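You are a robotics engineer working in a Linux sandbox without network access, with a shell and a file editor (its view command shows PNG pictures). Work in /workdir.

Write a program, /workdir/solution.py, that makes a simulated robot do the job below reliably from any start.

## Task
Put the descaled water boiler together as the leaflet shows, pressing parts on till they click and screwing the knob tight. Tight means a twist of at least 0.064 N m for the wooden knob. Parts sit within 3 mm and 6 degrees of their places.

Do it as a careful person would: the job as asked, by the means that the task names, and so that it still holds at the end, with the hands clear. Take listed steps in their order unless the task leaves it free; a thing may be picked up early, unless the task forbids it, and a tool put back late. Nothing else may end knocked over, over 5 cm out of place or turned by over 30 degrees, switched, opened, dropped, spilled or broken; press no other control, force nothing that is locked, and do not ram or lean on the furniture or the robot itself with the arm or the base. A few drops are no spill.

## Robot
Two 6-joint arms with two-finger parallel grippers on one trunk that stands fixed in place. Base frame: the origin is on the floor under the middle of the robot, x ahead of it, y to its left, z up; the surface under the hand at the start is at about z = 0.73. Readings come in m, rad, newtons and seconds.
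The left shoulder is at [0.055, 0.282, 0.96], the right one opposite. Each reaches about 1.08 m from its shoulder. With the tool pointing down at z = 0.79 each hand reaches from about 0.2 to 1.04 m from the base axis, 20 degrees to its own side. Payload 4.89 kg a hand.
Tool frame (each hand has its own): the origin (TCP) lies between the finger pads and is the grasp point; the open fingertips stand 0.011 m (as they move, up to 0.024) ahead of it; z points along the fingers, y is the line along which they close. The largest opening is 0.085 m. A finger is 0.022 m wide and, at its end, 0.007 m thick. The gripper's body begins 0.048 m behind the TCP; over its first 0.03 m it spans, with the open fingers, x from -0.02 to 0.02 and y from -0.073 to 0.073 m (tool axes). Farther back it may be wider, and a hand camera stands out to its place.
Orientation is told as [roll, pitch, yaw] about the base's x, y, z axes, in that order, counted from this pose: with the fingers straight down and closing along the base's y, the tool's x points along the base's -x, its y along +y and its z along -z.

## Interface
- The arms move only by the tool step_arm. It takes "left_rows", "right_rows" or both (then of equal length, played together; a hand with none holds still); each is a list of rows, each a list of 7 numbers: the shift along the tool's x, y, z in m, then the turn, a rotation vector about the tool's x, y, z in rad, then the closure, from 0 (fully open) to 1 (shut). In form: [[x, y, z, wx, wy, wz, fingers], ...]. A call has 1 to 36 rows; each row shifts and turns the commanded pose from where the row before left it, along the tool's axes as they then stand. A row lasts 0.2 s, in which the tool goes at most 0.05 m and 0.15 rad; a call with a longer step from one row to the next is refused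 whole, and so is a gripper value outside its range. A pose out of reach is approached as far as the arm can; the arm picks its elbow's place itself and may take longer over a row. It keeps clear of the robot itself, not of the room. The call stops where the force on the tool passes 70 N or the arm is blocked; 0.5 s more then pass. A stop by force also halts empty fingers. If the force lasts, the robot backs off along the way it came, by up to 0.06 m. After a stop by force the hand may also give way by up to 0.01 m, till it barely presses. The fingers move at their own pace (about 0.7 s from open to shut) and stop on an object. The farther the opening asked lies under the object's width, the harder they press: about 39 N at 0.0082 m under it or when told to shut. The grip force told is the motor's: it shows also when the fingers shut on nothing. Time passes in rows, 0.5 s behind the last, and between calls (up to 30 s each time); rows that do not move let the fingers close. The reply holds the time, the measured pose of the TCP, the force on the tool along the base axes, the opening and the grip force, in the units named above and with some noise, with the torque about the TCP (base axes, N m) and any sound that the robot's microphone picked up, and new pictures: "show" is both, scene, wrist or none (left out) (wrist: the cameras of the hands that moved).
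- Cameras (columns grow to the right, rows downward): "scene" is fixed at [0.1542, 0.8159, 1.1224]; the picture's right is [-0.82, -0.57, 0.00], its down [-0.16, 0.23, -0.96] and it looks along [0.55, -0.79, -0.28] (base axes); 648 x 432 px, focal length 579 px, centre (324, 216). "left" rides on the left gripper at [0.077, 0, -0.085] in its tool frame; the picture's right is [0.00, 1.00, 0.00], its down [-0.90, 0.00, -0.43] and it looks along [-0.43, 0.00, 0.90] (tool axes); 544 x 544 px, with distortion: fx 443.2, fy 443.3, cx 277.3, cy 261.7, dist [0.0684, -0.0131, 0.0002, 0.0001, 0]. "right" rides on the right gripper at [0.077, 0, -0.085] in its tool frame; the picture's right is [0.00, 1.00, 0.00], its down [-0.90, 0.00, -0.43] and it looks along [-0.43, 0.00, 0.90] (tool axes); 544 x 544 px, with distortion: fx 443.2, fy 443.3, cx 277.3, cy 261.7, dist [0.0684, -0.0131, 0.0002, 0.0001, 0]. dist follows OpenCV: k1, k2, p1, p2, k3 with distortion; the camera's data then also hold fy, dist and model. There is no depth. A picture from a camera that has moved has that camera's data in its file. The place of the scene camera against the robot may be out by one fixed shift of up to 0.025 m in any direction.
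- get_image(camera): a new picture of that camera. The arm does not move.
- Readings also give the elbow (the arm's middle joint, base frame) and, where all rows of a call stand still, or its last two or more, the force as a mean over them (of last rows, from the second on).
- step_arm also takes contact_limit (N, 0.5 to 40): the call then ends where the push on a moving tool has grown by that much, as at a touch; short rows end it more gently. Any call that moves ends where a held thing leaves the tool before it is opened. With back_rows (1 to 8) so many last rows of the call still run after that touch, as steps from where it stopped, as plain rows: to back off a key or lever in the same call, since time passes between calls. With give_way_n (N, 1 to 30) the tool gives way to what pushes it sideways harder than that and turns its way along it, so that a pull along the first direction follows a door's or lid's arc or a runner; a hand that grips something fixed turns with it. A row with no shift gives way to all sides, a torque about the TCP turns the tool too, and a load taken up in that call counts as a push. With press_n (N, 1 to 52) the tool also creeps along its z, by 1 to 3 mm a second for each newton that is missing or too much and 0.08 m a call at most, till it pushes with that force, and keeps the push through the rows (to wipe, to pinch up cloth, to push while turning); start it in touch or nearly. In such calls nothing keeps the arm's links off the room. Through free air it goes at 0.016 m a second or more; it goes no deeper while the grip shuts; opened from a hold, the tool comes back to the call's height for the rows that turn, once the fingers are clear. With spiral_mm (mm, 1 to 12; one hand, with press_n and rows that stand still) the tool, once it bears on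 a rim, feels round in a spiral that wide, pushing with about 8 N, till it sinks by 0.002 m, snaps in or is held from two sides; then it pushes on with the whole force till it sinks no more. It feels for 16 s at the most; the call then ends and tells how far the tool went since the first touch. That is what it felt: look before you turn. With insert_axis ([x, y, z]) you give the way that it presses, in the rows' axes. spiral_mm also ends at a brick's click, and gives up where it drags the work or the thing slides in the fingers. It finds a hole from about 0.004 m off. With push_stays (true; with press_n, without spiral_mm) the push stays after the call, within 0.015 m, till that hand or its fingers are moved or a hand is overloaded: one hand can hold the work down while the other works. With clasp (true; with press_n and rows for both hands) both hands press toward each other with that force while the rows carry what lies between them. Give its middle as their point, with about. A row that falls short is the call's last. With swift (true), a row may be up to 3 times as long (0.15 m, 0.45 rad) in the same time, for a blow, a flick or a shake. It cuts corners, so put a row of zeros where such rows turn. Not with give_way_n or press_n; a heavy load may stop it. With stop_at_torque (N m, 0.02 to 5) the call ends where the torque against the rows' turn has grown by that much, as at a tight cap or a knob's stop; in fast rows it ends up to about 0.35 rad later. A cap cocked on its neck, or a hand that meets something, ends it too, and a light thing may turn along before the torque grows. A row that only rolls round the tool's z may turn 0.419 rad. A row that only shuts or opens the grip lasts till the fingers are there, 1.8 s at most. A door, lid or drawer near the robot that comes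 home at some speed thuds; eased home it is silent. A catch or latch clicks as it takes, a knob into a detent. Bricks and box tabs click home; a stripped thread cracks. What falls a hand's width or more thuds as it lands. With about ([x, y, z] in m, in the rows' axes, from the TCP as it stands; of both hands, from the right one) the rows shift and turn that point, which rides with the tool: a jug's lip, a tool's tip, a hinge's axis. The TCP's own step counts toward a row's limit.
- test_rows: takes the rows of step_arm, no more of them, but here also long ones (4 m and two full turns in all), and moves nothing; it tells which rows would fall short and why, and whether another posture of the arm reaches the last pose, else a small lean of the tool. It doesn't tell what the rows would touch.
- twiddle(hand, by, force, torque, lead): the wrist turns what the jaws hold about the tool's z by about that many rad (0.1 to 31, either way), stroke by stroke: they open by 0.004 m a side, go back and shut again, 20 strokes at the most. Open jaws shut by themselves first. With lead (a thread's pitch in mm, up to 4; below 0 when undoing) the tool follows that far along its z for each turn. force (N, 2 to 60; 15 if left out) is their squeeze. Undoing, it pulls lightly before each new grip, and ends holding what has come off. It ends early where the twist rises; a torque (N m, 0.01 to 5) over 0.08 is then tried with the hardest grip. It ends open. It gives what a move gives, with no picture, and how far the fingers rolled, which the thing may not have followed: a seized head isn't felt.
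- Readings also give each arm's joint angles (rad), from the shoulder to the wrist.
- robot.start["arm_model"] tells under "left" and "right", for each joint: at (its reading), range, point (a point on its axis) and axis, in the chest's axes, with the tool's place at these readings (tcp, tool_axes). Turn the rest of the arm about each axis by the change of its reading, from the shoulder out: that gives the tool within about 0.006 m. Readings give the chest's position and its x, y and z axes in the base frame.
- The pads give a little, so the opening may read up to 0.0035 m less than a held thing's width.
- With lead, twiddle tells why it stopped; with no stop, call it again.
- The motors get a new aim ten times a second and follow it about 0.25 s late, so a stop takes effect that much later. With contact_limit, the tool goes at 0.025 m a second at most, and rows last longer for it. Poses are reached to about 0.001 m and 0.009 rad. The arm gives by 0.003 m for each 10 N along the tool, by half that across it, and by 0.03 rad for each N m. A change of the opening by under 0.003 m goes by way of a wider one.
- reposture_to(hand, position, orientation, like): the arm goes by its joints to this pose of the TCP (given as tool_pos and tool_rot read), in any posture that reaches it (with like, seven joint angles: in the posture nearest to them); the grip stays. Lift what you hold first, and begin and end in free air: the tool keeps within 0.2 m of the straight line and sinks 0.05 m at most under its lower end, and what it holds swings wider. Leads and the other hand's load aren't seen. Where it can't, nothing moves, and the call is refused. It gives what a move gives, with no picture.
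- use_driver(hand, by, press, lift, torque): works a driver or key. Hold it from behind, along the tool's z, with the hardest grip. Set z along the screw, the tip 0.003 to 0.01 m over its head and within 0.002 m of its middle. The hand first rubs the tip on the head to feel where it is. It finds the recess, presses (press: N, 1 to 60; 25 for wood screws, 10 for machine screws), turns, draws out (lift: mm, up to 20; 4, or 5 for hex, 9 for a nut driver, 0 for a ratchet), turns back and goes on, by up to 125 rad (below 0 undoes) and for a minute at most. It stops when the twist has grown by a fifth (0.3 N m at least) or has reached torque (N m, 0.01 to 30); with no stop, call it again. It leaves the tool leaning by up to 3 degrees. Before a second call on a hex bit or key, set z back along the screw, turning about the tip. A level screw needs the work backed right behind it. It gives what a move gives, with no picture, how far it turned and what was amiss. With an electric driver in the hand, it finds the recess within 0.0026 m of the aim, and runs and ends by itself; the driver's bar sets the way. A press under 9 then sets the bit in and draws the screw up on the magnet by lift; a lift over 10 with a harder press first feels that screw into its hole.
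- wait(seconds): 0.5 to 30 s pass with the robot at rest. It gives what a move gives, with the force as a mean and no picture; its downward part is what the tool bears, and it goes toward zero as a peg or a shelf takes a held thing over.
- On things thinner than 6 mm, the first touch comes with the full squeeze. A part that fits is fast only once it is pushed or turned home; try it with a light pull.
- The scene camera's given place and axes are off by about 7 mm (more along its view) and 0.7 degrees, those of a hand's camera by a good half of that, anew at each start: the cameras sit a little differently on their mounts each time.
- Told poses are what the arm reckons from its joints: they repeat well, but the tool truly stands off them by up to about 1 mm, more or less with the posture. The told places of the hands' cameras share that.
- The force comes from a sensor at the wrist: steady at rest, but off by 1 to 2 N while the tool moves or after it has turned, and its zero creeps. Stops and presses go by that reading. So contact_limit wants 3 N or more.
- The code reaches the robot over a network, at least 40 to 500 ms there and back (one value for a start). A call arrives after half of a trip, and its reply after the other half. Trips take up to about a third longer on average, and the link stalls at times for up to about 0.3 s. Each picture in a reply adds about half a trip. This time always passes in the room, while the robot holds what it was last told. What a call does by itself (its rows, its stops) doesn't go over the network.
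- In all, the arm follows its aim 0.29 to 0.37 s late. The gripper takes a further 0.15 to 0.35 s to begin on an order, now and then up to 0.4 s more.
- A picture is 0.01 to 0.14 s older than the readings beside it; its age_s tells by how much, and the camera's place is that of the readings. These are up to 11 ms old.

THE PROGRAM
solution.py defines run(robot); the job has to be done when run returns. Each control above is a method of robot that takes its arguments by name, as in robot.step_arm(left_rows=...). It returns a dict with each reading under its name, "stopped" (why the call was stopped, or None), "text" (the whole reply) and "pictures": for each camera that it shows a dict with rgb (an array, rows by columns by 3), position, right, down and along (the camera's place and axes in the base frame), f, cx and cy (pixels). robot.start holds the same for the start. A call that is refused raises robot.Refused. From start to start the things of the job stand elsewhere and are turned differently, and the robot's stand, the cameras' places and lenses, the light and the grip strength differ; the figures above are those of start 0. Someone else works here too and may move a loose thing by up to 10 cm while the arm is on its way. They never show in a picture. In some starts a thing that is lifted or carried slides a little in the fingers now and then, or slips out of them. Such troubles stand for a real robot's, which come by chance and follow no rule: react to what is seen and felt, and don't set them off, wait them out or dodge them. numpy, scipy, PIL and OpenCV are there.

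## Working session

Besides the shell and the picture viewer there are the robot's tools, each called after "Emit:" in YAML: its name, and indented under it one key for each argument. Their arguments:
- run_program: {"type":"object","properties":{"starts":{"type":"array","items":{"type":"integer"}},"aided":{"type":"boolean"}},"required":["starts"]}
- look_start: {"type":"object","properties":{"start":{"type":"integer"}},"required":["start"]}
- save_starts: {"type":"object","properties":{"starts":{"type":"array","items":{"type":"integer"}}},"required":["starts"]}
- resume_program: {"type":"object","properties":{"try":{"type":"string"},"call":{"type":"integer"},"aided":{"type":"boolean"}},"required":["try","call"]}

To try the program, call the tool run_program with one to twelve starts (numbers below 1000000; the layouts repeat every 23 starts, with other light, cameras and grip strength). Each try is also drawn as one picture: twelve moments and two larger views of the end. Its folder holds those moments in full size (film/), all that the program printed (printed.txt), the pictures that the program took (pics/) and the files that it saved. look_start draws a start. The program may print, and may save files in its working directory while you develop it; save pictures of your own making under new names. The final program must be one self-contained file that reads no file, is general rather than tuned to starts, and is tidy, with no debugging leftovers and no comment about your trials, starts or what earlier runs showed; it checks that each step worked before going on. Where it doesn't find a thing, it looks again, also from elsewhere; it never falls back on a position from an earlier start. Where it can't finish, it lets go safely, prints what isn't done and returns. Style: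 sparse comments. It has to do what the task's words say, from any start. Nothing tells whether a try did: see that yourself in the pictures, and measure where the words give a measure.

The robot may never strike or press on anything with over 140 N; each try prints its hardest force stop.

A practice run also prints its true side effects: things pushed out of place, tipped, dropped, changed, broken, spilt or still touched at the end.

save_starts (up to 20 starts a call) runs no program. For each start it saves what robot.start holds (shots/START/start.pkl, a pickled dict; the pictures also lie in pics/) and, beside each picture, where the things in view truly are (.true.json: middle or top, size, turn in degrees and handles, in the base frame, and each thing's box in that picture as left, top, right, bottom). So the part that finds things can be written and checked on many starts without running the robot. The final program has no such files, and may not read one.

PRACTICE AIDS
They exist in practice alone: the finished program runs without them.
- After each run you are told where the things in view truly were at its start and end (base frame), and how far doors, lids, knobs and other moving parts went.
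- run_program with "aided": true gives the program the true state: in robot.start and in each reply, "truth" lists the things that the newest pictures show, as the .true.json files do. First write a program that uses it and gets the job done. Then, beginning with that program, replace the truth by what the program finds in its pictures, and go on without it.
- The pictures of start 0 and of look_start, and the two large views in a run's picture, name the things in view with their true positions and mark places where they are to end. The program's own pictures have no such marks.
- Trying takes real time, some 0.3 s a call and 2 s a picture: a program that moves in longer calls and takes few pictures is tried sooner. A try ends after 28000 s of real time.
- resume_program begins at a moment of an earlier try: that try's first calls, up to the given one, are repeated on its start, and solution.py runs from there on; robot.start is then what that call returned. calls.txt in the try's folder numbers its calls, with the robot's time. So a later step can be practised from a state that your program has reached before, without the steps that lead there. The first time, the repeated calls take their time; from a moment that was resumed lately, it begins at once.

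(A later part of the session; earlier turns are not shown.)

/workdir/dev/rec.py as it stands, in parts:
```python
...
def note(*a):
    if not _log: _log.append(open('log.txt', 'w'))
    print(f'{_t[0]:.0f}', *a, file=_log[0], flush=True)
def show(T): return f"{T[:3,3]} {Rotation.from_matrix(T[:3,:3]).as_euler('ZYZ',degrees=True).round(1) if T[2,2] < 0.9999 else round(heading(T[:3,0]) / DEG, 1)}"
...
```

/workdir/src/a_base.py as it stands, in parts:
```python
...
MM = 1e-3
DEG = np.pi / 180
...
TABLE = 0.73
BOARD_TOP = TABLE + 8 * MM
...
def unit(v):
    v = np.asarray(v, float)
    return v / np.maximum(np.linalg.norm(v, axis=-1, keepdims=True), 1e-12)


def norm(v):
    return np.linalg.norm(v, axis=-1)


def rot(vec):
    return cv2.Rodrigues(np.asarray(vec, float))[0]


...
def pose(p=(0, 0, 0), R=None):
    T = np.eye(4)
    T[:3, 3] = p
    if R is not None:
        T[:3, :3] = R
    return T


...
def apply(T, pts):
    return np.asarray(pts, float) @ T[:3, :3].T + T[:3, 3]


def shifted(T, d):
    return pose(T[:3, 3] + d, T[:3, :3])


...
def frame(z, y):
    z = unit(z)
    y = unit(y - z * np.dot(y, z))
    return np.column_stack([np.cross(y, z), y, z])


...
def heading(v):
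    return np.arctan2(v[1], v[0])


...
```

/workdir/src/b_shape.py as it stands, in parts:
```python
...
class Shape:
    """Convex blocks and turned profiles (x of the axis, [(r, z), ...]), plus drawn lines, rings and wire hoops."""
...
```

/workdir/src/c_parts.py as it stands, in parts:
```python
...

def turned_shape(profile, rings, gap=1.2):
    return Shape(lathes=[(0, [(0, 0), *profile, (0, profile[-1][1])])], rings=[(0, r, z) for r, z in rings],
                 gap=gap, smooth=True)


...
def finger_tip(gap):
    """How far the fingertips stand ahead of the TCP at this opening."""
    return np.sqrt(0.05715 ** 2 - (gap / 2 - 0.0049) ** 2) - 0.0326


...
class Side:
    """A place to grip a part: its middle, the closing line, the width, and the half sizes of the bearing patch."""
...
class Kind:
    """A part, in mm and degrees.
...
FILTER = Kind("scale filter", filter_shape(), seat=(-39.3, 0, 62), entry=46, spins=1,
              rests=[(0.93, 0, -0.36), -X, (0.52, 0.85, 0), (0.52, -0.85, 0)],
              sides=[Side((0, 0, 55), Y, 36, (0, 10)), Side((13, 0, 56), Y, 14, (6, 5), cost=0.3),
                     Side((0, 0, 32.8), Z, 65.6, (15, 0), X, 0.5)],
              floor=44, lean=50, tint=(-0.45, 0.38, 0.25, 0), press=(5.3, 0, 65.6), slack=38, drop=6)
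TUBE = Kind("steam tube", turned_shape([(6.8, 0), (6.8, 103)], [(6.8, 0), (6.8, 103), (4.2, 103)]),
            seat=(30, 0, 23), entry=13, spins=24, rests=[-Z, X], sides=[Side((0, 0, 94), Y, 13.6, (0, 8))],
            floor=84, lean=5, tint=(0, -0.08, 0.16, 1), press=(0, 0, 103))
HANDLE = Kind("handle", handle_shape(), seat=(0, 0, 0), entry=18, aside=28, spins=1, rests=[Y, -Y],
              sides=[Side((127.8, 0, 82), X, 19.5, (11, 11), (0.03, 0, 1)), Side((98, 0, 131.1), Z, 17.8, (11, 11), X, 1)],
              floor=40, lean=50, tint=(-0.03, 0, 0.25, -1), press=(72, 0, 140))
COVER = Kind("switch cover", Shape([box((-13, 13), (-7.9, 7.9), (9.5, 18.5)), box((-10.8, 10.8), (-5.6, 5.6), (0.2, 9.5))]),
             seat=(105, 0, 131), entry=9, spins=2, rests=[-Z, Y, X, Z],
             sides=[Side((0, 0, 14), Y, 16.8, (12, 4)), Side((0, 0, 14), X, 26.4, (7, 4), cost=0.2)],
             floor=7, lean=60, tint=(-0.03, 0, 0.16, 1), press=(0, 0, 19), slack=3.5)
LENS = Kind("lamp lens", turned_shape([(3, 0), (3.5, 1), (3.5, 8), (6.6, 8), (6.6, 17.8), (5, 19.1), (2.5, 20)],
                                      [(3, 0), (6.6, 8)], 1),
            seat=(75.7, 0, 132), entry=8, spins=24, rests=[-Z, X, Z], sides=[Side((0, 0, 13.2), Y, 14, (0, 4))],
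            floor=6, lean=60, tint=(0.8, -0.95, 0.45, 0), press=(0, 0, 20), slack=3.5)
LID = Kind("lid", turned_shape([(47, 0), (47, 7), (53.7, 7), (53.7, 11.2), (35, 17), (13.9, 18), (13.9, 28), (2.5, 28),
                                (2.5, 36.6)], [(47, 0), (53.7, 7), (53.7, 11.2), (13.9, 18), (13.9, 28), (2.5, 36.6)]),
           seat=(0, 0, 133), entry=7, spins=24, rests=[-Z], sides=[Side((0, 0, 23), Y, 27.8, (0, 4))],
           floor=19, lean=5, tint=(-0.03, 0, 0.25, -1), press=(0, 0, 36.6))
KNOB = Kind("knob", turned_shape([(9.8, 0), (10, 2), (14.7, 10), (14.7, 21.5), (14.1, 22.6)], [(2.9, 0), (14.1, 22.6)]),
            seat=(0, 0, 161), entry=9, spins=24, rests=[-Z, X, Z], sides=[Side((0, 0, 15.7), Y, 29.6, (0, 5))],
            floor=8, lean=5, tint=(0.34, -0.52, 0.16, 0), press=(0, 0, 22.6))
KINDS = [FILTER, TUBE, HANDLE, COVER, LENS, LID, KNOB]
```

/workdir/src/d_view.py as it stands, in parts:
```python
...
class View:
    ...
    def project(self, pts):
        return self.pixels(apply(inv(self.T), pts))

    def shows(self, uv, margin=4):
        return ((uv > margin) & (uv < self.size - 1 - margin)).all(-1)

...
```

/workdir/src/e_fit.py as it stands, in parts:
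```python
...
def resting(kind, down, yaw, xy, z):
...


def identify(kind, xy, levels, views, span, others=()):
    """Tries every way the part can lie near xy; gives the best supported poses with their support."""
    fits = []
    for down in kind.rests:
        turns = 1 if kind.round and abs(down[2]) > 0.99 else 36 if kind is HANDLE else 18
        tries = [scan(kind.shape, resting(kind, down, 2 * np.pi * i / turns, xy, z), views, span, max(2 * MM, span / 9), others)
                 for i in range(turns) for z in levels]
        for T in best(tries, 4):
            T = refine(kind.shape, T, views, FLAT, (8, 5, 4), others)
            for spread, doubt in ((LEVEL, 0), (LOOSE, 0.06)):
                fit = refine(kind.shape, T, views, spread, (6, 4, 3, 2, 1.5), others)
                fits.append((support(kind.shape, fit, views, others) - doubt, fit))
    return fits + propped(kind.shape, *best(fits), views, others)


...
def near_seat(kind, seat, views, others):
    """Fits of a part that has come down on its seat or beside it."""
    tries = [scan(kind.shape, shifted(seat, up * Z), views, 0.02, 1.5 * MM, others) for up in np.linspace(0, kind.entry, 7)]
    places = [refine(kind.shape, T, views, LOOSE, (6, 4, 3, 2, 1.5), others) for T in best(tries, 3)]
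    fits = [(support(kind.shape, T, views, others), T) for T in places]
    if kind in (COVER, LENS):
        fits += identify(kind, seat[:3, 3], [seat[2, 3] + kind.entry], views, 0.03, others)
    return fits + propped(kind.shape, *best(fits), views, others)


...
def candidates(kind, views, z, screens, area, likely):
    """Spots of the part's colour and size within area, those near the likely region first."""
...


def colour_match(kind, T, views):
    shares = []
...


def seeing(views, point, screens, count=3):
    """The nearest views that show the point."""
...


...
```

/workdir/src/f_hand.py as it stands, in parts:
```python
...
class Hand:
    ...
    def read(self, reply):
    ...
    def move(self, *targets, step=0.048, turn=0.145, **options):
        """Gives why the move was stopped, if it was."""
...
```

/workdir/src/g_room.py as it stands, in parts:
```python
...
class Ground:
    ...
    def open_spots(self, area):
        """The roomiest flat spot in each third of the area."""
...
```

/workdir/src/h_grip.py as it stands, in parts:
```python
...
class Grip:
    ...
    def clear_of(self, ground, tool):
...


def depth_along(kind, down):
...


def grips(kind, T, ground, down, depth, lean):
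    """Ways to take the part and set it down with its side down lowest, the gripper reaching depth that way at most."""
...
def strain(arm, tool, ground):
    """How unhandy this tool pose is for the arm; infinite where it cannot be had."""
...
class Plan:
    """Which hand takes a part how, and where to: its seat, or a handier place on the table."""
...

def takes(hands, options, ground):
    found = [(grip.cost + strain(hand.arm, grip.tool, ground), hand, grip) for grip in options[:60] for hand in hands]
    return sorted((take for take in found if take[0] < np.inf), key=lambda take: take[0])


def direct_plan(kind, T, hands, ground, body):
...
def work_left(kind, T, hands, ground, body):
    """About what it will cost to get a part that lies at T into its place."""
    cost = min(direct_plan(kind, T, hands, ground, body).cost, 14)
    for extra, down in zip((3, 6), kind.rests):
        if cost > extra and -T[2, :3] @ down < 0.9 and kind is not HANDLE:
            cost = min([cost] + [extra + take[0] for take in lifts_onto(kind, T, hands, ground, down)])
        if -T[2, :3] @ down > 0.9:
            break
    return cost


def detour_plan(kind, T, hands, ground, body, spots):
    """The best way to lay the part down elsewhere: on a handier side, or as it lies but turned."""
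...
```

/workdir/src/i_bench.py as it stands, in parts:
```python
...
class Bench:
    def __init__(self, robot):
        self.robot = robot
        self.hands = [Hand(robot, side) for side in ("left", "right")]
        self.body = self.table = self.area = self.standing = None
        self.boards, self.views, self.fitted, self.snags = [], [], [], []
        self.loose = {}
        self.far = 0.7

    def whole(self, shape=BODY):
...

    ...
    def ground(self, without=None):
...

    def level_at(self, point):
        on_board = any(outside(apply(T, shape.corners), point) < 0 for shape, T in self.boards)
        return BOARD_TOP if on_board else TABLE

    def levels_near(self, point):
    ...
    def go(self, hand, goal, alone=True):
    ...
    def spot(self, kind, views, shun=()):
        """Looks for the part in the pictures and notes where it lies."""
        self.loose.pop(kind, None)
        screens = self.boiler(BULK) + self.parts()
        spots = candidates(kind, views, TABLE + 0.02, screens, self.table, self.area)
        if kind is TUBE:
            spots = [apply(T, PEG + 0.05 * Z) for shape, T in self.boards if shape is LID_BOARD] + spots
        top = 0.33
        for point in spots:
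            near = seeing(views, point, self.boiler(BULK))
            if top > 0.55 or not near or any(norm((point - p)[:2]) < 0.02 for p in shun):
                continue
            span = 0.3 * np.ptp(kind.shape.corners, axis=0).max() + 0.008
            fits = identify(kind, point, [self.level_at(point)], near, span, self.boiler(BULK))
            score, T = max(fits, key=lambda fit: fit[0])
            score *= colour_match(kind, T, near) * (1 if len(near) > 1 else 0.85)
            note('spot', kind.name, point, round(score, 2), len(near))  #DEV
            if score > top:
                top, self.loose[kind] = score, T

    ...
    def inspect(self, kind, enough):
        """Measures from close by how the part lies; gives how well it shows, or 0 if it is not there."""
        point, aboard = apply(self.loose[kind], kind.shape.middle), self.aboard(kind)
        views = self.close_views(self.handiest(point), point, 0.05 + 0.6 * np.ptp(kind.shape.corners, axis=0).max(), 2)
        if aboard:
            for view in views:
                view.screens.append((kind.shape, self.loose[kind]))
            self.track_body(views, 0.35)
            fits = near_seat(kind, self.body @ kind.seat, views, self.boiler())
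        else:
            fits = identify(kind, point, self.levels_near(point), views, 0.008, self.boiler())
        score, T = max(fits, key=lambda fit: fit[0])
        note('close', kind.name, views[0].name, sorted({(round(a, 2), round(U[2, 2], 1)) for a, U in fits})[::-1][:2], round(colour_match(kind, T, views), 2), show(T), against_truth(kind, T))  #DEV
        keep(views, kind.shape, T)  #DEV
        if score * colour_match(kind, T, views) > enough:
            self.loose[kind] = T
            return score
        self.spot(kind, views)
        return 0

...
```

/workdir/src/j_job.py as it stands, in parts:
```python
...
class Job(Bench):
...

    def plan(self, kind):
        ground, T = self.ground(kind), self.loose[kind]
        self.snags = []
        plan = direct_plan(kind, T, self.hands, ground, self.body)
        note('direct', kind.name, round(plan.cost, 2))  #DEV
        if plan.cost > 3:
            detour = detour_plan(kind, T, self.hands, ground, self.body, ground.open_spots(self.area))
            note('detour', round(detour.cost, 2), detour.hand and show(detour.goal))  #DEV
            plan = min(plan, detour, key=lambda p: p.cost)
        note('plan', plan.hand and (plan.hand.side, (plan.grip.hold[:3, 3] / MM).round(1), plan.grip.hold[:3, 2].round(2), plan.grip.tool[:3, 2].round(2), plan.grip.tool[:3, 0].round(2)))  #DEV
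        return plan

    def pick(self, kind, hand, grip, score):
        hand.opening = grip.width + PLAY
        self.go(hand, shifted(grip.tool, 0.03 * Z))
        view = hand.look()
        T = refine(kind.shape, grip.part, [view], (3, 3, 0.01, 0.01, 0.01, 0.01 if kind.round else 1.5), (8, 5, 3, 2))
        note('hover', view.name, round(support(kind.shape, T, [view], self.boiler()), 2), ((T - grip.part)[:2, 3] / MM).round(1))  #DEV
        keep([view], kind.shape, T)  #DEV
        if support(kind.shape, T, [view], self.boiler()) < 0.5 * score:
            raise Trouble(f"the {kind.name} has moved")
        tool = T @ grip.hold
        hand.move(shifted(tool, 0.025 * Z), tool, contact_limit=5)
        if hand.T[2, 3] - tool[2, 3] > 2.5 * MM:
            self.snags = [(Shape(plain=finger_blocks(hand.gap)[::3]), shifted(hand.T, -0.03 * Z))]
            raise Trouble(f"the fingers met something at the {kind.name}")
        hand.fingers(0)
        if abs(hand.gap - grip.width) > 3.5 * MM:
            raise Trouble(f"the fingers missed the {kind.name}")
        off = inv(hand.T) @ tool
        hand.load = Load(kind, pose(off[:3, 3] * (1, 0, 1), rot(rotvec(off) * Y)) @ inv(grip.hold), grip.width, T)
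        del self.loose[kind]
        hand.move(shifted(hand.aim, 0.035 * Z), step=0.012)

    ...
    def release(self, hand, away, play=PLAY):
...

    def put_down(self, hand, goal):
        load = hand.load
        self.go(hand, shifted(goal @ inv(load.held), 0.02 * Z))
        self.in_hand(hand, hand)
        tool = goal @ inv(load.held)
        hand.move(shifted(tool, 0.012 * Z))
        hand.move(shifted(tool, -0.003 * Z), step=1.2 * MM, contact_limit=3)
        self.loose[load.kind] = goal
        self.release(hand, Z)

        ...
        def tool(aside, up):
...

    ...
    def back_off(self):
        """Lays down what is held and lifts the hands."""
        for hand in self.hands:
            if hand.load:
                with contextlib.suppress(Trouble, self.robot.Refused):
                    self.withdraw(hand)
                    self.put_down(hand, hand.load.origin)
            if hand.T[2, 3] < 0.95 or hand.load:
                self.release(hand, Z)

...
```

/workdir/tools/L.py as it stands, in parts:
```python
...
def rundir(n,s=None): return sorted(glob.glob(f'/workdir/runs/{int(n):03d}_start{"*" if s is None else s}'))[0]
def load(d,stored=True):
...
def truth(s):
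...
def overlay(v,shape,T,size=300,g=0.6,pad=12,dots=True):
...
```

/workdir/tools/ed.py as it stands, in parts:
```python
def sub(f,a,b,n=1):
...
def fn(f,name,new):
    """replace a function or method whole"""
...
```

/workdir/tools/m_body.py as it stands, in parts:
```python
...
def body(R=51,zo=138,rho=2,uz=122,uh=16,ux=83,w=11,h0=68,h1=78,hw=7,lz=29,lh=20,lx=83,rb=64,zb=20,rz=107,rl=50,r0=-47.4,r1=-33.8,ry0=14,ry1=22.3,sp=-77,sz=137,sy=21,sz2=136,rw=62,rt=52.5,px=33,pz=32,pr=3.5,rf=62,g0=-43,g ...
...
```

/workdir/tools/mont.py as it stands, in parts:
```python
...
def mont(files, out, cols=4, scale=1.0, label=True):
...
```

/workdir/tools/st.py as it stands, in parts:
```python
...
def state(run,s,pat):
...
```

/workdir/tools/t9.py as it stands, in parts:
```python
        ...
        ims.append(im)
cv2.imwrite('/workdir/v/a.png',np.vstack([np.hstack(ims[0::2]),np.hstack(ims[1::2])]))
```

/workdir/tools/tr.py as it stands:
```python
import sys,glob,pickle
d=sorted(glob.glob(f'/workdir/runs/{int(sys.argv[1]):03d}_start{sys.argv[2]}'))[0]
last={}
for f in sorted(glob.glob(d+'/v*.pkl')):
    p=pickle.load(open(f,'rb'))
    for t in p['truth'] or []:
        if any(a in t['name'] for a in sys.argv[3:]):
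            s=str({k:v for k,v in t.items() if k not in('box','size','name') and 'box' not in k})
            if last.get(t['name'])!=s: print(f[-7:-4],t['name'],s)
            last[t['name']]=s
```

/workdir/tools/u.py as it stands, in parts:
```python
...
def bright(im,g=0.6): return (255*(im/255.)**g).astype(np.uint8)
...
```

Emit:
run_program:
  starts: [107,108,109,110,111,112]
  aided: true

```text
start 107: the program ran to its end; ended at 435 s after 186 calls; force stops 0; side effects: none; picture: runs/027_start107/film.png
truly, at the start (base frame, m): water boiler body middle [0.8, -0.072, 0.8], turned 172.0 degrees; scale filter middle [0.6, 0.209, 0.742], turned -15.0 degrees; steam tube middle [0.706, 0.092, 0.789], turned -81.0 degrees; water boiler handle middle [0.756, -0.306, 0.75], turned -92.0 degrees; switch cover middle [0.86, -0.409, 0.747], turned 88.0 degrees; lamp lens middle [0.771, -0.382, 0.748], turned 36.0 degrees; water boiler lid middle [0.892, 0.291, 0.755], turned -78.0 degrees; wooden knob middle [0.878, 0.149, 0.749], turned -16.0 degrees; boiler lid board middle [0.761, 0.192, 0.744], turned -81.0 degrees; boiler handle board middle [0.77, -0.359, 0.738], turned -92.0 degrees
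truly, at the end (base frame, m): water boiler body middle [0.71, -0.068, 0.8], turned -129.0 degrees; scale filter middle [0.6, 0.209, 0.742], turned -15.0 degrees; steam tube middle [0.706, 0.092, 0.789], turned -82.0 degrees; water boiler handle middle [0.756, -0.306, 0.75], turned -92.0 degrees; switch cover middle [0.86, -0.409, 0.747], turned 88.0 degrees; lamp lens middle [0.771, -0.382, 0.748], turned 36.0 degrees; water boiler lid middle [0.748, 0.055, 0.754], turned 120.0 degrees
truly, parts that move: kettle switch turns from 0 (shut) to 14 (open) degrees: 0 at the start, 0 to 0 on the way, 0 at the end; kettle lid turns from 0 (shut) to 82 (open) degrees: -0 at the start, -0 to -0 on the way, -0 at the end
trying again: the lid was let go 0.076 off
LOST lid the lid is not to be found
fitted 0 pics 94 cpu 150

start 108: the program ran to its end; ended at 412 s after 155 calls; force stops 0; side effects: none; picture: runs/027_start108/film.png
truly, at the start (base frame, m): water boiler body middle [0.781, -0.1, 0.8], turned -93.0 degrees; scale filter middle [0.686, 0.244, 0.742], turned -134.0 degrees; steam tube middle [0.679, 0.099, 0.789], turned -92.0 degrees; water boiler handle middle [0.772, -0.327, 0.75], turned -91.0 degrees; switch cover middle [0.899, -0.466, 0.747], turned 65.0 degrees; lamp lens middle [0.716, -0.396, 0.748], turned 101.0 degrees; water boiler lid middle [0.848, 0.13, 0.756], turned 43.0 degrees; wooden knob middle [0.64, 0.063, 0.749], turned 91.0 degrees; boiler handle board middle [0.786, -0.38, 0.738], turned -91.0 degrees; boiler lid board middle [0.752, 0.187, 0.744], turned -92.0 degrees
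truly, at the end (base frame, m): water boiler body middle [0.723, -0.041, 0.8], turned -122.0 degrees; scale filter middle [0.686, 0.244, 0.742], turned -134.0 degrees; steam tube middle [0.679, 0.099, 0.789], turned -92.0 degrees; water boiler handle middle [0.772, -0.327, 0.75], turned -91.0 degrees; switch cover middle [0.899, -0.466, 0.747], turned 65.0 degrees; lamp lens middle [0.716, -0.396, 0.748], turned 101.0 degrees; water boiler lid middle [0.96, 0.072, 0.748], turned 42.0 degrees; wooden knob middle [0.64, 0.063, 0.749], turned 91.0 degrees
truly, parts that move: kettle lid turns from 0 (shut) to 82 (open) degrees: -0 at the start, -0 to -0 on the way, -0 at the end
trying again: the lid was let go 0.084 off
trying again: there is no way to take the lid
trying again: there is no way to take the lid
trying again: there is no way to take the lid
trying again: there is no way to take the lid
trying again: there is no way to take the lid
trying again: there is no way to take the lid
trying again: there is no way to take the lid
trying again: there is no way to take the lid
trying again: there is no way to take the lid
LOST lid too many tries
fitted 0 pics 66 cpu 139

start 109: the program ran to its end; ended at 384 s after 168 calls; force stops 0; side effects: none; picture: runs/027_start109/film.png
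truly, at the start (base frame, m): water boiler body middle [0.701, -0.029, 0.8], turned 78.0 degrees; scale filter middle [0.655, 0.118, 0.742], turned 23.0 degrees; steam tube middle [0.571, 0.174, 0.789], turned -95.0 degrees; water boiler handle middle [0.659, -0.242, 0.75], turned -91.0 degrees; switch cover middle [0.775, -0.217, 0.747], turned -1.0 degrees; lamp lens middle [0.511, -0.236, 0.74], turned 38.0 degrees; water boiler lid middle [0.739, 0.347, 0.756], turned 2.0 degrees; wooden knob middle [0.689, 0.183, 0.749], turned -150.0 degrees; boiler lid board middle [0.648, 0.258, 0.744], turned -95.0 degrees; boiler handle board middle [0.674, -0.294, 0.738], turned -91.0 degrees; cup middle [0.914, -0.167, 0.767], turned -86.0 degrees; saucer middle [0.913, -0.15, 0.741], turned -90.0 degrees; silver sachet middle [0.887, -0.002, 0.733]
truly, at the end (base frame, m): water boiler body middle [0.606, -0.025, 0.8], turned -161.0 degrees; scale filter middle [0.713, 0.146, 0.742], turned 11.0 degrees; steam tube middle [0.571, 0.174, 0.789], turned -95.0 degrees; water boiler handle middle [0.659, -0.242, 0.75], turned -91.0 degrees; switch cover middle [0.775, -0.217, 0.747], turned -1.0 degrees; lamp lens middle [0.511, -0.236, 0.74], turned 38.0 degrees; water boiler lid middle [0.659, 0.231, 0.755], turned 16.0 degrees
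truly, parts that move: kettle lid turns from 0 (shut) to 82 (open) degrees: -0 at the start, -0 to -0 on the way, -0 at the end; kettle switch turns from 0 (shut) to 14 (open) degrees: 0 at the start, 0 to 0 on the way, 0 at the end
trying again: the lid was let go 0.054 off
LOST lid the lid is not to be found
fitted 0 pics 90 cpu 146

start 110: the program ran to its end; ended at 393 s after 154 calls; force stops 0; side effects: none; picture: runs/027_start110/film.png
truly, at the start (base frame, m): water boiler body middle [0.654, 0.026, 0.8], turned -114.0 degrees; scale filter middle [0.528, 0.446, 0.739], turned -24.0 degrees; steam tube middle [0.597, 0.203, 0.789], turned -91.0 degrees; water boiler handle middle [0.639, -0.2, 0.75], turned -86.0 degrees; switch cover middle [0.623, -0.353, 0.747], turned -121.0 degrees; lamp lens middle [0.628, -0.282, 0.748], turned 31.0 degrees; water boiler lid middle [0.718, 0.273, 0.756], turned 25.0 degrees; wooden knob middle [0.539, 0.291, 0.749], turned -141.0 degrees; boiler handle board middle [0.658, -0.25, 0.738], turned -86.0 degrees; boiler lid board middle [0.668, 0.292, 0.744], turned -91.0 degrees; kettle lid middle [1.04, -0.306, 0.924], turned to -0.0 degrees (shut 0.0, open 82.0); cup middle [0.914, -0.117, 0.767], turned -86.0 degrees; saucer middle [0.913, -0.1, 0.741], turned -90.0 degrees
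truly, at the end (base frame, m): water boiler body middle [0.654, 0.026, 0.8], turned -114.0 degrees; scale filter middle [0.528, 0.446, 0.739], turned -24.0 degrees; steam tube middle [0.597, 0.203, 0.789], turned -91.0 degrees; water boiler handle middle [0.639, -0.2, 0.75], turned -86.0 degrees; switch cover middle [0.623, -0.353, 0.747], turned -121.0 degrees; lamp lens middle [0.628, -0.282, 0.748], turned 31.0 degrees; water boiler lid middle [0.835, 0.261, 0.747], turned -104.0 degrees; wooden knob middle [0.539, 0.291, 0.749], turned -141.0 degrees
truly, parts that move: kettle lid turns from 0 (shut) to 82 (open) degrees: -0 at the start, -0 to -0 on the way, -0 at the end; kettle switch turns from 0 (shut) to 14 (open) degrees: 0 at the start, 0 to 0 on the way, 0 at the end
trying again: the lid was let go 0.093 off
LOST lid the lid is not to be found
fitted 0 pics 87 cpu 181

start 111: the program ran to its end; ended at 836 s after 360 calls; force stops 0; side effects: none; picture: runs/027_start111/film.png
truly, at the start (base frame, m): water boiler body middle [0.764, 0.099, 0.8], turned -99.0 degrees; scale filter middle [0.699, 0.307, 0.742], turned 138.0 degrees; steam tube middle [0.634, 0.302, 0.789], turned -92.0 degrees; water boiler handle middle [0.688, -0.113, 0.75], turned -94.0 degrees; switch cover middle [0.797, -0.253, 0.747], turned -37.0 degrees; lamp lens middle [0.613, -0.201, 0.748], turned 68.0 degrees; water boiler lid middle [0.833, 0.284, 0.756], turned 95.0 degrees; wooden knob middle [0.679, 0.268, 0.749], turned 80.0 degrees; boiler lid board middle [0.708, 0.389, 0.744], turned -92.0 degrees; boiler handle board middle [0.7, -0.166, 0.738], turned -94.0 degrees
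truly, at the end (base frame, m): water boiler body middle [0.686, 0.075, 0.8], turned -98.0 degrees; scale filter middle [0.699, 0.307, 0.742], turned 138.0 degrees; steam tube middle [0.634, 0.302, 0.789], turned -92.0 degrees; water boiler handle middle [0.688, -0.113, 0.75], turned -94.0 degrees; switch cover middle [0.797, -0.253, 0.747], turned -37.0 degrees; lamp lens middle [0.613, -0.201, 0.748], turned 68.0 degrees; water boiler lid middle [0.687, 0.076, 0.882], turned 48.0 degrees; wooden knob middle [0.688, 0.123, 0.888], turned -79.0 degrees
truly, parts that move: kettle lid turns from 0 (shut) to 82 (open) degrees: -0 at the start, -0 to -0 on the way, -0 at the end
trying again: the lid was let go 0.058 off
trying again: the lid was let go 0.031 off
trying again: the lid was let go 0.007 off
trying again: the lid cannot go on as it is held
trying again: the knob was let go 0.028 off
LOST knob the knob is not to be found
fitted 1 pics 177 cpu 294

start 112: the program ran to its end; ended at 340 s after 155 calls; force stops 0; side effects: none; picture: runs/027_start112/film.png
truly, at the start (base frame, m): water boiler body middle [0.724, 0.026, 0.8], turned -91.0 degrees; scale filter middle [0.773, 0.247, 0.742], turned -58.0 degrees; steam tube middle [0.643, 0.181, 0.789], turned -90.0 degrees; water boiler handle middle [0.688, -0.206, 0.75], turned -88.0 degrees; switch cover middle [0.872, -0.344, 0.743], turned -172.0 degrees; lamp lens middle [0.578, -0.168, 0.748], turned -90.0 degrees; water boiler lid middle [0.852, 0.371, 0.756], turned -106.0 degrees; wooden knob middle [0.768, 0.163, 0.749], turned -124.0 degrees; boiler handle board middle [0.705, -0.258, 0.738], turned -88.0 degrees; boiler lid board middle [0.712, 0.271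, 0.744], turned -90.0 degrees; cup middle [0.964, -0.117, 0.767], turned -86.0 degrees; saucer middle [0.963, -0.1, 0.741], turned -90.0 degrees
truly, at the end (base frame, m): water boiler body middle [0.724, 0.026, 0.8], turned -91.0 degrees; scale filter middle [0.773, 0.247, 0.742], turned -58.0 degrees; steam tube middle [0.643, 0.181, 0.789], turned -90.0 degrees; water boiler handle middle [0.688, -0.206, 0.75], turned -88.0 degrees; switch cover middle [0.872, -0.344, 0.743], turned -172.0 degrees; lamp lens middle [0.578, -0.168, 0.748], turned -90.0 degrees; water boiler lid middle [0.891, 0.155, 0.747], turned -11.0 degrees; wooden knob middle [0.768, 0.163, 0.749], turned -124.0 degrees
truly, parts that move: kettle lid turns from 0 (shut) to 82 (open) degrees: -0 at the start, -0 to -0 on the way, -0 at the end
trying again: the lid was let go 0.059 off
LOST lid the lid is not to be found
fitted 0 pics 87 cpu 126
```

```bash
cd /workdir && for s in 107 108 109 110 112; do echo $s; ./py tools/tr.py 27 $s "boiler lid" | grep -v board | tail -1 | cut -c1-200; done; ./py tools/tr.py 27 111 "boiler lid" knob | grep -v board | cut -c1-160 | tail -22; cat > /tmp/t.py <<'EOF'
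from L import *
ims=[]
for s,nm in ((107,'water boiler lid'),(108,'water boiler lid'),(109,'water boiler lid'),(110,'water boiler lid'),(112,'water boiler lid'),(111,'wooden knob')):
    V=load(rundir(27,s)); c=[v.truth[nm] for v in V if nm in v.truth][-1]['centre']
    v=min((v for v in V[-40:] if v.shows(v.project(np.array(c)),50)),key=lambda v:norm(v.eye-c))
    u=v.project(np.array(c)); r=130; M=np.array([[200/r,0,200-200/r*u[0]],[0,200/r,200-200/r*u[1]]])
    im=cv2.warpAffine(bright(v.rgb[...,::-1],0.6),M,(400,400)); cv2.putText(im,f'{s} v{v.name}',(3,14),0,0.5,(0,255,255),1); ims.append(im)
mont(ims,'/workdir/v/a.png',3,1)
EOF
./py /tmp/t.py
```

```text
107
034 water boiler lid {'centre': [0.748, 0.055, 0.754], 'yaw': 120.0, 'tilt': 145, 'foot_top_z': [0.695, 0.813]}
108
030 water boiler lid {'centre': [0.96, 0.072, 0.748], 'yaw': 42.0, 'tilt': 0, 'foot_top_z': [0.73, 0.767]}
109
030 water boiler lid {'centre': [0.659, 0.231, 0.755], 'yaw': 16.0, 'tilt': 153, 'foot_top_z': [0.706, 0.805]}
110
027 water boiler lid {'centre': [0.835, 0.261, 0.747], 'yaw': -104.0, 'tilt': 153, 'foot_top_z': [0.707, 0.788]}
112
027 water boiler lid {'centre': [0.891, 0.155, 0.747], 'yaw': -11.0, 'tilt': 153, 'foot_top_z': [0.704, 0.79]}
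000 water boiler lid {'centre': [0.833, 0.284, 0.756], 'yaw': 95.0, 'tilt': 0, 'foot_top_z': [0.738, 0.775]}
000 wooden knob {'centre': [0.679, 0.268, 0.749], 'yaw': 80.0, 'tilt': 0, 'foot_top_z': [0.738, 0.761]}
027 water boiler lid {'centre': [0.788, 0.134, 0.755], 'yaw': 94.0, 'tilt': 9, 'foot_top_z': [0.726, 0.785]}
048 water boiler lid {'centre': [0.709, 0.086, 0.888], 'yaw': 63.0, 'tilt': 0, 'foot_top_z': [0.87, 0.907]}
075 water boiler lid {'centre': [0.686, 0.076, 0.881], 'yaw': 62.0, 'tilt': 0, 'foot_top_z': [0.863, 0.9]}
096 water boiler lid {'centre': [0.686, 0.077, 0.901], 'yaw': 62.0, 'tilt': 0, 'foot_top_z': [0.883, 0.92]}
097 water boiler lid {'centre': [0.687, 0.076, 0.883], 'yaw': 62.0, 'tilt': 0, 'foot_top_z': [0.864, 0.901]}
100 water boiler lid {'centre': [0.687, 0.077, 0.918], 'yaw': 48.0, 'tilt': 1, 'foot_top_z': [0.899, 0.938]}
101 water boiler lid {'centre': [0.687, 0.077, 0.899], 'yaw': 48.0, 'tilt': 0, 'foot_top_z': [0.88, 0.918]}
102 water boiler lid {'centre': [0.687, 0.076, 0.882], 'yaw': 48.0, 'tilt': 0, 'foot_top_z': [0.863, 0.9]}
105 wooden knob {'centre': [0.688, 0.123, 0.888], 'yaw': -79.0, 'tilt': 15, 'foot_top_z': [0.872, 0.903]}
```

View /workdir/v/a.png

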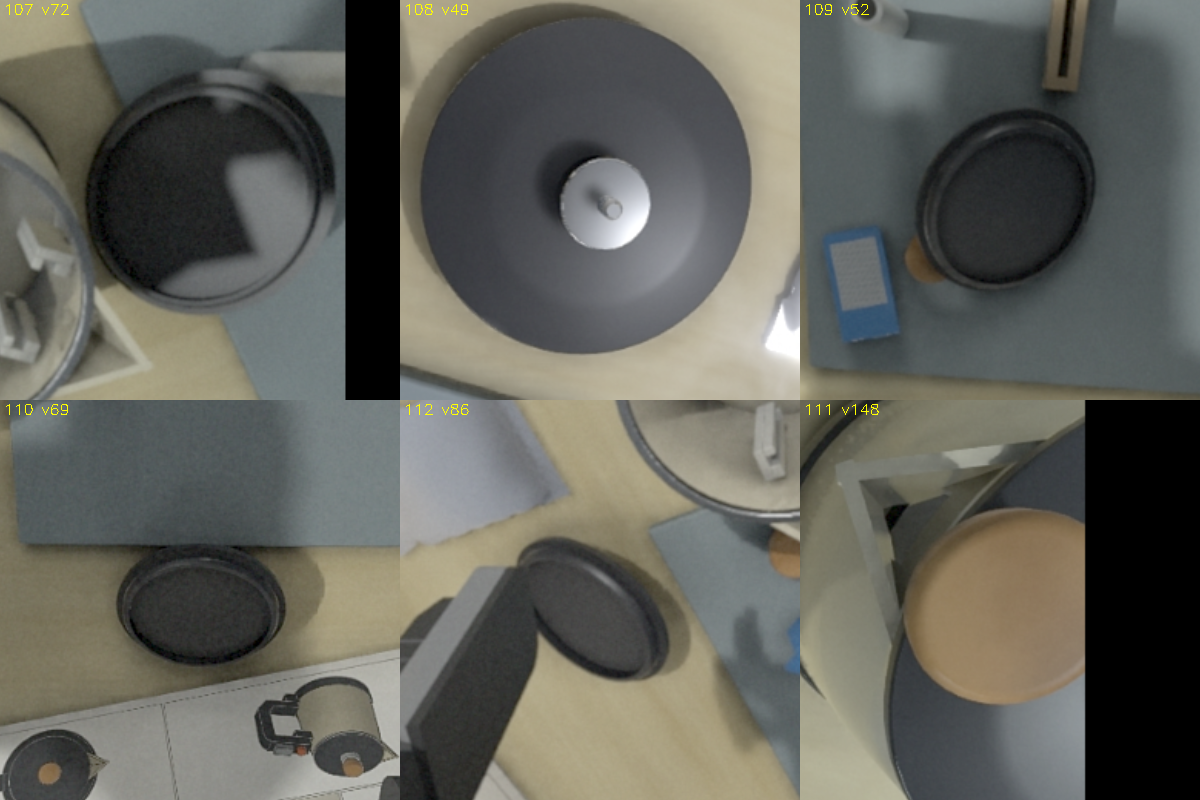

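```bash
cd /workdir && ls runs/027_start108/*.pk | head -4; cat > /tmp/t.py <<'EOF'
from st import *
import glob
f=sorted(glob.glob('/workdir/runs/027_start108/state_*'))[3]
job,_=state(27,108,f.split('state_')[1][:3])
T=job.loose[LID]; g=job.ground(LID); print(T[:3,3],job.far,job.body[:3,3])
G=grips(LID,T,g,-Z,depth_along(LID,-Z)+LID.drop,60*DEG); print(len(G))
for i,x in enumerate(G):
    s=[strain(h.arm,x.tool,g) for h in job.hands]
    if min(s)<99 or i%24==0: print(i,round(x.cost,2),x.tool[:3,2].round(2),np.round(s,1))
EOF
./py /tmp/t.py | head -30
cat > /tmp/t2.py <<'EOF'
from L import *
ims=[]
sh=Shape(lathes=[(0,[(0,7),(44,7),(44,0),(47,0),(47,7),(53.7,7),(53.7,11.2),(35,17),(13.9,18),(13.9,28),(2.5,28),(2.5,36.6),(0,36.6)])],rings=[(0,r,z) for r,z in [(44,0),(47,0),(53.7,7),(53.7,11.2),(13.9,18),(13.9,28),(2.5,36.6)]],smooth=True)
LID.rests=unit([-Z,(0.445,0,0.896)])
for s in (107,109,110,112):
    V=load(rundir(27,s)); c=np.array([v.truth['water boiler lid'] for v in V if 'water boiler lid' in v.truth][-1]['centre'])
    near=seeing(V[-45:],c,(),3)
    for shape in (LID.shape,sh):
        old,LID.shape=LID.shape,shape
        fits=identify(LID,c,[TABLE,BOARD_TOP],near,0.02); sc,T=max(fits,key=lambda f:f[0]); LID.shape=old
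        print(s,[v.name for v in near],round(sc,2),round(max(f[0] for f in fits if f[1][2,2]>0),2),(apply(T,shape.middle)-c)/MM,np.arccos(T[2,2])/DEG,colour_match(LID,T,near))
    ims.append(overlay(near[0],sh,T,450,0.45))
mont(ims[:3],'/workdir/v/a.png',3,1)
EOF
./py /tmp/t2.py
```

```text
runs/027_start108/kept.pk
runs/027_start108/state_055_attempt_lid.pk
runs/027_start108/state_068_attempt_lid.pk
runs/027_start108/state_104_attempt_lid.pk
[0.9601 0.0722 0.7299] 0.8985933311795444 [ 0.7237 -0.0395  0.73  ]
207
0 0.26 [ 0.25 -0.07 -0.97] [inf inf]
24 0.29 [ 0.25 -0.07 -0.97] [inf inf]
48 0.34 [-0.  0. -1.] [inf inf]
72 0.34 [ 0.48 -0.13 -0.87] [inf inf]
73 0.34 [ 0.43 -0.25 -0.87] [1.9 inf]
74 0.34 [ 0.5   0.   -0.87] [1.6 inf]
75 0.34 [ 0.35 -0.35 -0.87] [1.9 inf]
76 0.34 [ 0.48  0.13 -0.87] [1.6 inf]
77 0.34 [ 0.25 -0.43 -0.87] [ 2. inf]
96 0.52 [ 0.48 -0.13 -0.87] [1.2 inf]
97 0.52 [ 0.43 -0.25 -0.87] [1.5 inf]
98 0.52 [ 0.5   0.   -0.87] [1.1 inf]
99 0.52 [ 0.35 -0.35 -0.87] [1.7 inf]
100 0.52 [ 0.48  0.13 -0.87] [1.4 inf]
101 0.52 [ 0.25 -0.43 -0.87] [ 2. inf]
120 1.07 [ 0.68 -0.18 -0.71] [inf inf]
121 1.07 [ 0.61 -0.35 -0.71] [1.7 inf]
123 1.07 [ 0.5  -0.5  -0.71] [1.8 inf]
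125 1.07 [ 0.36 -0.61 -0.71] [1.9 inf]
127 1.07 [ 0.18 -0.68 -0.71] [2.2 inf]
144 1.46 [ 0.68 -0.18 -0.71] [inf inf]
145 1.46 [ 0.61 -0.35 -0.71] [1.3 inf]
147 1.46 [ 0.5  -0.5  -0.71] [1.6 inf]
149 1.46 [ 0.36 -0.61 -0.71] [1.9 inf]
151 1.46 [ 0.18 -0.68 -0.71] [2.4 inf]
168 1.7 [ 0.23 -0.84 -0.5 ] [2.7 inf]
188 2.03 [ 0.44 -0.75 -0.5 ] [2.1 inf]
189 2.03 [ 0.23 -0.84 -0.5 ] [2.4 inf]
107 [72, 52, 92] 0.58 0.36 [ 1.9426 -2.0872 -5.0359] 153.5893320997869 1
107 [72, 52, 92] 0.52 0.36 [-2.6204 -0.3729  0.0795] 153.5884490225479 1
109 [52, 78, 54] 0.52 0.21 [-0.5666 -0.4494 -2.479 ] 153.58771862080346 1
109 [52, 78, 54] 0.5 0.21 [ 1.5689 -1.4016 -4.9155] 153.58914991493614 1
110 [69, 71, 49] 0.58 0.3 [-2.0149 -0.1642  0.8107] 153.58898343724002 1
110 [69, 71, 49] 0.56 0.3 [-1.4068 -0.0351  1.2008] 153.58931174854473 1
112 [86, 69, 72] 0.51 0.21 [-0.4705 -0.6336  1.0907] 153.58842722962558 1
112 [86, 69, 72] 0.49 0.21 [-0.789  -0.6579  1.3686] 153.58910284794015 1
```

View /workdir/v/a.png

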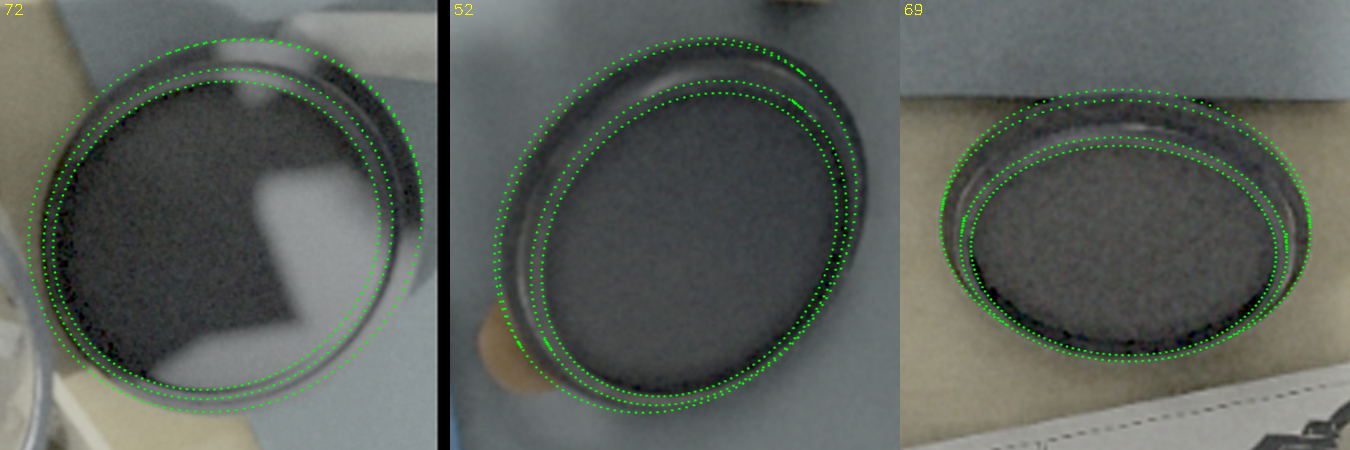

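```bash
cd /workdir && cat > /tmp/e4.py <<'EOF'
from ed import *
fn('h_grip', 'takes', '''
def takes(hands, options, ground):
    found = ((grip.cost + strain(hand.arm, grip.tool, ground), hand, grip) for grip in options for hand in hands)
    return sorted(itertools.islice((take for take in found if take[0] < np.inf), 100), key=lambda take: take[0])
''')
sub('c_parts', "spins=24, rests=[-Z], sides=[Side((0, 0, 23)", "spins=24, rests=[-Z, (0.445, 0, 0.896)], sides=[Side((0, 0, 23)")
open('/workdir/src/h_grip.py', 'a').write('''

def righting_plan(T, hands, ground, spots):
    """Takes the overturned lid by its raised edge and leans it the other way, so that it settles upright."""
    plan, across, inward = Plan(), unit((0.3, 0, 0.95)), unit((-0.95, 0, 0.3))
    for turn, way in itertools.product(range(-90, 91, 30), (-1, 1)):
        hold = pose((34.5 * MM, 0, 10 * MM) - finger_tip(0.014) * inward, frame(inward, way * across))
        grip = Grip(abs(turn) / 60, T @ pose(R=rot(Z * (heading(T[2, :2]) + turn * DEG))), hold, 0.014)
        if not all(grip.clear_of(ground, grip.tool @ pose(-back * Z)) for back in (0, 0.03)):
            continue
        for (cost, hand, _), spot, yaw in itertools.product(takes(hands, [grip], ground), spots, np.arange(12) * np.pi / 6):
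            there = resting(LID, -X - Z, yaw, spot, spot[2])
            cost += strain(hand.arm, there @ hold, ground)
            if cost < plan.cost and all(grip.clear_of(ground, there @ hold @ pose(-back * Z)) for back in (0, 0.035)):
                plan = Plan(cost, hand, grip, there, False)
    return plan


def way_out(tool):
    """Fingers side by side come and go from above, fingers over one another along their length."""
    return Z if abs(tool[2, 1]) < 0.5 else -tool[:3, 2]
''')
sub('j_job', '''        self.snags = []
''', '''        self.snags = []
        if kind is LID and T[2, 2] < 0:
            return righting_plan(T, self.hands, ground, ground.open_spots(self.area))
''')
sub('j_job', "self.go(hand, shifted(grip.tool, 0.03 * Z))", "self.go(hand, shifted(grip.tool, 0.03 * way_out(grip.tool)))")
sub('j_job', "hand.move(shifted(tool, 0.025 * Z), tool, contact_limit=5)", "hand.move(shifted(tool, 0.025 * way_out(tool)), tool, contact_limit=5)")
sub('j_job', '''        self.loose[load.kind] = goal
        self.release(hand, Z)''', '''        self.loose[load.kind] = goal
        self.release(hand, way_out(hand.T))''')
sub('j_job', '''or hand.load:
                self.release(hand, Z)''', '''or hand.load:
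                self.release(hand, way_out(hand.T))''')
sub('e_fit', '''    if kind in (COVER, LENS):
        fits += identify(kind, seat[:3, 3], [seat[2, 3] + kind.entry], views, 0.03, others)
''', '')
sub('c_parts', "KINDS = [FILTER, TUBE, HANDLE, COVER, LENS, LID, KNOB]\n", "KINDS = [FILTER, TUBE, HANDLE, COVER, LENS, LID, KNOB]\nSMALL = [COVER, LENS, KNOB]\n")
sub('i_bench', '''    def level_at(self, point):
''', '''    def level_at(self, point):
        if point[2] > TABLE + 0.12:
            return TABLE + (0.149 if LID in self.fitted else 0.14)
''')
sub('i_bench', '''        top = 0.33
''', '''        if kind in SMALL and HANDLE in self.fitted:
            outline = apply(self.body, self.whole().corners)
            spots += candidates(kind, views, TABLE + 0.16, (), outline, outline)[:2]
        top = 0.33
''')
sub('i_bench', '''        if aboard:
            for view in views:''', '''        fits = []
        if aboard:
            for view in views:''')
sub('i_bench', '''        else:
            fits = identify(kind, point''', '''        if kind in SMALL or not aboard:
            fits += identify(kind, point''')
EOF
./py /tmp/e4.py
sed -i 's/if kind in SMALL and HANDLE in self.fitted:/if kind in SMALL and (HANDLE in self.fitted or LID in self.fitted):/' src/i_bench.py
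cat > /tmp/t.py <<'EOF'
from st import *
for s in (107,109,110,112):
    V=load(rundir(27,s)); c=np.array([v.truth['water boiler lid'] for v in V if 'water boiler lid' in v.truth][-1]['centre'])
    f=sorted(glob.glob(rundir(27,s)+'/state_*'))[1]
    job,_=state(27,s,f.split('state_')[1][:3]); t=time.time()
    i=max(i for i in range(len(V)-17) if all(abs(v.tool[2,3]-1.08)<0.003 for v in V[i:i+18]))
    job.spot(LID,V[i:i+18]); print(s,time.time()-t)
    if LID not in job.loose: continue
    p=job.plan(LID); print((apply(job.loose[LID],LID.shape.middle)-c)/MM, p.cost,p.hand and (p.hand.side,p.grip.cost,p.grip.tool[:3,2],(p.goal@p.grip.hold)[:3,2:].T.ravel()),time.time()-t)
EOF
./py /tmp/t.py 2>&1 | cut -c1-220
```

```text
spot lid [0.745 0.056 0.75 ] 0.46 3
spot lid [0.889 0.401 0.75 ] 0.2 3
spot lid [0.571 0.377 0.75 ] 0.14 3
spot lid [ 0.769 -0.301  0.75 ] 0.24 3
spot lid [ 0.556 -0.376  0.75 ] 0.07 3
spot lid [ 0.982 -0.166  0.75 ] 0.15 3
spot lid [ 1.039 -0.4    0.75 ] 0.16 3
107 10.714602947235107
[-1.9468 -5.9334 -0.2429] inf None 10.836092948913574
spot lid [0.664 0.242 0.75 ] 0.53 3
spot lid [0.772 0.449 0.75 ] 0.18 3
spot lid [ 0.451 -0.289  0.75 ] 0.04 2
spot lid [ 0.448 -0.073  0.75 ] 0.17 3
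spot lid [ 0.685 -0.226  0.75 ] 0.26 3
spot lid [0.97  0.089 0.75 ] 0.31 3
spot lid [ 1.048 -0.46   0.75 ] 0.32 2
spot lid [0.442 0.23  0.75 ] 0.2 3
109 11.181943893432617
[ 0.5162  0.5726 -3.6882] inf None 11.26952314376831
spot lid [0.832 0.263 0.75 ] 0.57 3
110 1.8001782894134521
[-1.9001 -0.1732  0.7836] 0.11797917389816598 ('left', 0.0, array([ 0.7015, -0.1628, -0.6939]), array([ 0.7684, -0.4436, -0.4614,  0.501 , -0.2232,  0.814 ])) 1.9405040740966797
spot lid [0.889 0.155 0.75 ] 0.5 3
spot lid [ 0.691 -0.196  0.75 ] 0.23 3
spot lid [0.817 0.491 0.75 ] 0.18 3
spot lid [0.607 0.494 0.75 ] 0.26 2
spot lid [ 1.033 -0.322  0.75 ] 0.13 3
spot lid [ 0.931 -0.07   0.75 ] 0.07 3
112 8.387036323547363
[-1.8617 -0.4784 -0.1744] inf None 8.44622540473938
```

```bash
cd /workdir && cat > /tmp/e5.py <<'EOF'
from ed import *
sub('b_shape', '''[(0, [(0, 0), *profile, (0, profile[-1][1])])], rings=[(0, r, z) for r, z in rings],
                 gap=gap''', '''[(0, [(0, profile[0][1]), *profile, (0, profile[-1][1])])], rings=[(0, r, z) for r, z in rings],
                 gap=gap''') if 'turned_shape' in open('/workdir/src/b_shape.py').read() else sub('c_parts', "[(0, [(0, 0), *profile,", "[(0, [(0, profile[0][1]), *profile,")
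s = open('/workdir/src/c_parts.py').read()
a = s.index('LID = Kind('); b = s.index('           floor=19')
s = s[:a] + '''LID = Kind("lid", turned_shape([(44, 7), (44, 0), (47, 0), (47, 7), (53.7, 7), (53.7, 11.2), (35, 17), (13.9, 18),
                                (13.9, 28), (2.5, 28), (2.5, 36.6)],
                               [(47, 0), (53.7, 7), (53.7, 11.2), (13.9, 18), (13.9, 28), (2.5, 36.6)]),
           seat=(0, 0, 133), entry=7, spins=24, rests=[-Z, (0.445, 0, 0.896)],
           sides=[Side((0, 0, 23), Y, 27.8, (0, 4)), Side((0, 46.5, 2), Y, 6, (8, 2))],
''' + s[b:]
open('/workdir/src/c_parts.py', 'w').write(s)
sub('h_grip', '''    cost = min(direct_plan(kind, T, hands, ground, body).cost, 14)
''', '''    if kind is LID and T[2, 2] < 0:
        return righting_plan(T, hands, ground, [T[:3, 3] * (1, 1, 0) + BOARD_TOP * Z]).cost
    cost = min(direct_plan(kind, T, hands, ground, body).cost, 14)
''')
fn('j_job', 'plan', '''
    def plan(self, kind):
        ground, T = self.ground(kind), self.loose[kind]
        self.snags = []
        if kind is LID and T[2, 2] < 0:
            plan = righting_plan(T, self.hands, ground, ground.open_spots(self.area))
        else:
            plan = direct_plan(kind, T, self.hands, ground, self.body)
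        note('direct', kind.name, round(plan.cost, 2))  #DEV
        if plan.cost > 3:
            detour = detour_plan(kind, T, self.hands, ground, self.body, ground.open_spots(self.area))
            note('detour', round(detour.cost, 2), detour.hand and show(detour.goal))  #DEV
            plan = min(plan, detour, key=lambda p: p.cost)
        note('plan', plan.hand and (plan.hand.side, (plan.grip.hold[:3, 3] / MM).round(1), plan.grip.hold[:3, 2].round(2), plan.grip.tool[:3, 2].round(2), plan.grip.tool[:3, 0].round(2)))  #DEV
        return plan
''')
EOF
./py /tmp/e5.py; sed -i 's/    p=job.plan(LID);/    print("raised",job.loose[LID][:3,2],"body",job.body[:2,3]); p=job.plan(LID);/' /tmp/t.py; ./py /tmp/t.py 2>&1 | grep -v ^spot | cut -c1-220
```

```text
107 12.03699517250061
raised [ 0.2062  0.5048 -0.8383] body [ 0.7101 -0.0654]
direct lid 0.32
plan ('left', array([57.9,  0. ,  2.6]), array([-0.95,  0.  ,  0.3 ]), array([-0.24, -0.59, -0.77]), array([-0.93,  0.38, -0.  ]))
[-0.5792  0.9296  0.3727] 0.3159724234109941 ('left', 0.0, array([-0.2402, -0.588 , -0.7724]), array([ 0.7684, -0.4436, -0.4614,  0.6084, -0.3229,  0.814 ])) 12.198011636734009
109 12.722572088241577
raised [-0.3297 -0.2986 -0.8956] body [ 0.607  -0.0247]
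direct lid 0.77
plan ('right', array([57.9,  0. ,  2.6]), array([-0.95,  0.  ,  0.3 ]), array([ 0.77,  0.05, -0.64]), array([ 0.25, -0.94,  0.22]))
[ 0.966   0.1006 -3.8497] 0.7680746495108927 ('right', 0.5, array([ 0.769 ,  0.0531, -0.637 ]), array([-0.7684,  0.4436, -0.4614,  0.6049, -0.3154,  0.814 ])) 12.814775228500366
110 1.985978364944458
raised [-0.4336  0.0993 -0.8956] body [0.6547 0.0279]
direct lid 0.12
plan ('left', array([57.9,  0. ,  2.6]), array([-0.95,  0.  ,  0.3 ]), array([ 0.7 , -0.16, -0.69]), array([-0.22, -0.97, -0.  ]))
[-1.7123 -0.1222  0.5606] 0.11795674505400942 ('left', 0.0, array([ 0.7019, -0.1608, -0.6939]), array([ 0.7684, -0.4436, -0.4614,  0.501 , -0.2232,  0.814 ])) 2.093017578125
112 9.39607286453247
raised [-0.4423  0.0467 -0.8956] body [0.7241 0.0279]
direct lid inf
detour 3.1 [0.6229 0.3656 0.7719] [180.   26.4  30. ]
plan ('left', array([ -9.5,  46.5, -18.5]), array([0.5 , 0.  , 0.87]), array([ 0.03, -0.13, -0.99]), array([-0.94,  0.33, -0.08]))
[-2.1354 -0.3333  0.4437] 3.1012683296199564 ('left', np.float64(0.9337889776285754), array([ 0.0335, -0.1337, -0.9905]), array([ 0.0542,  0.0313, -0.998 ,  0.6459,  0.3252,  0.7927])) 23.5346896648407
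```

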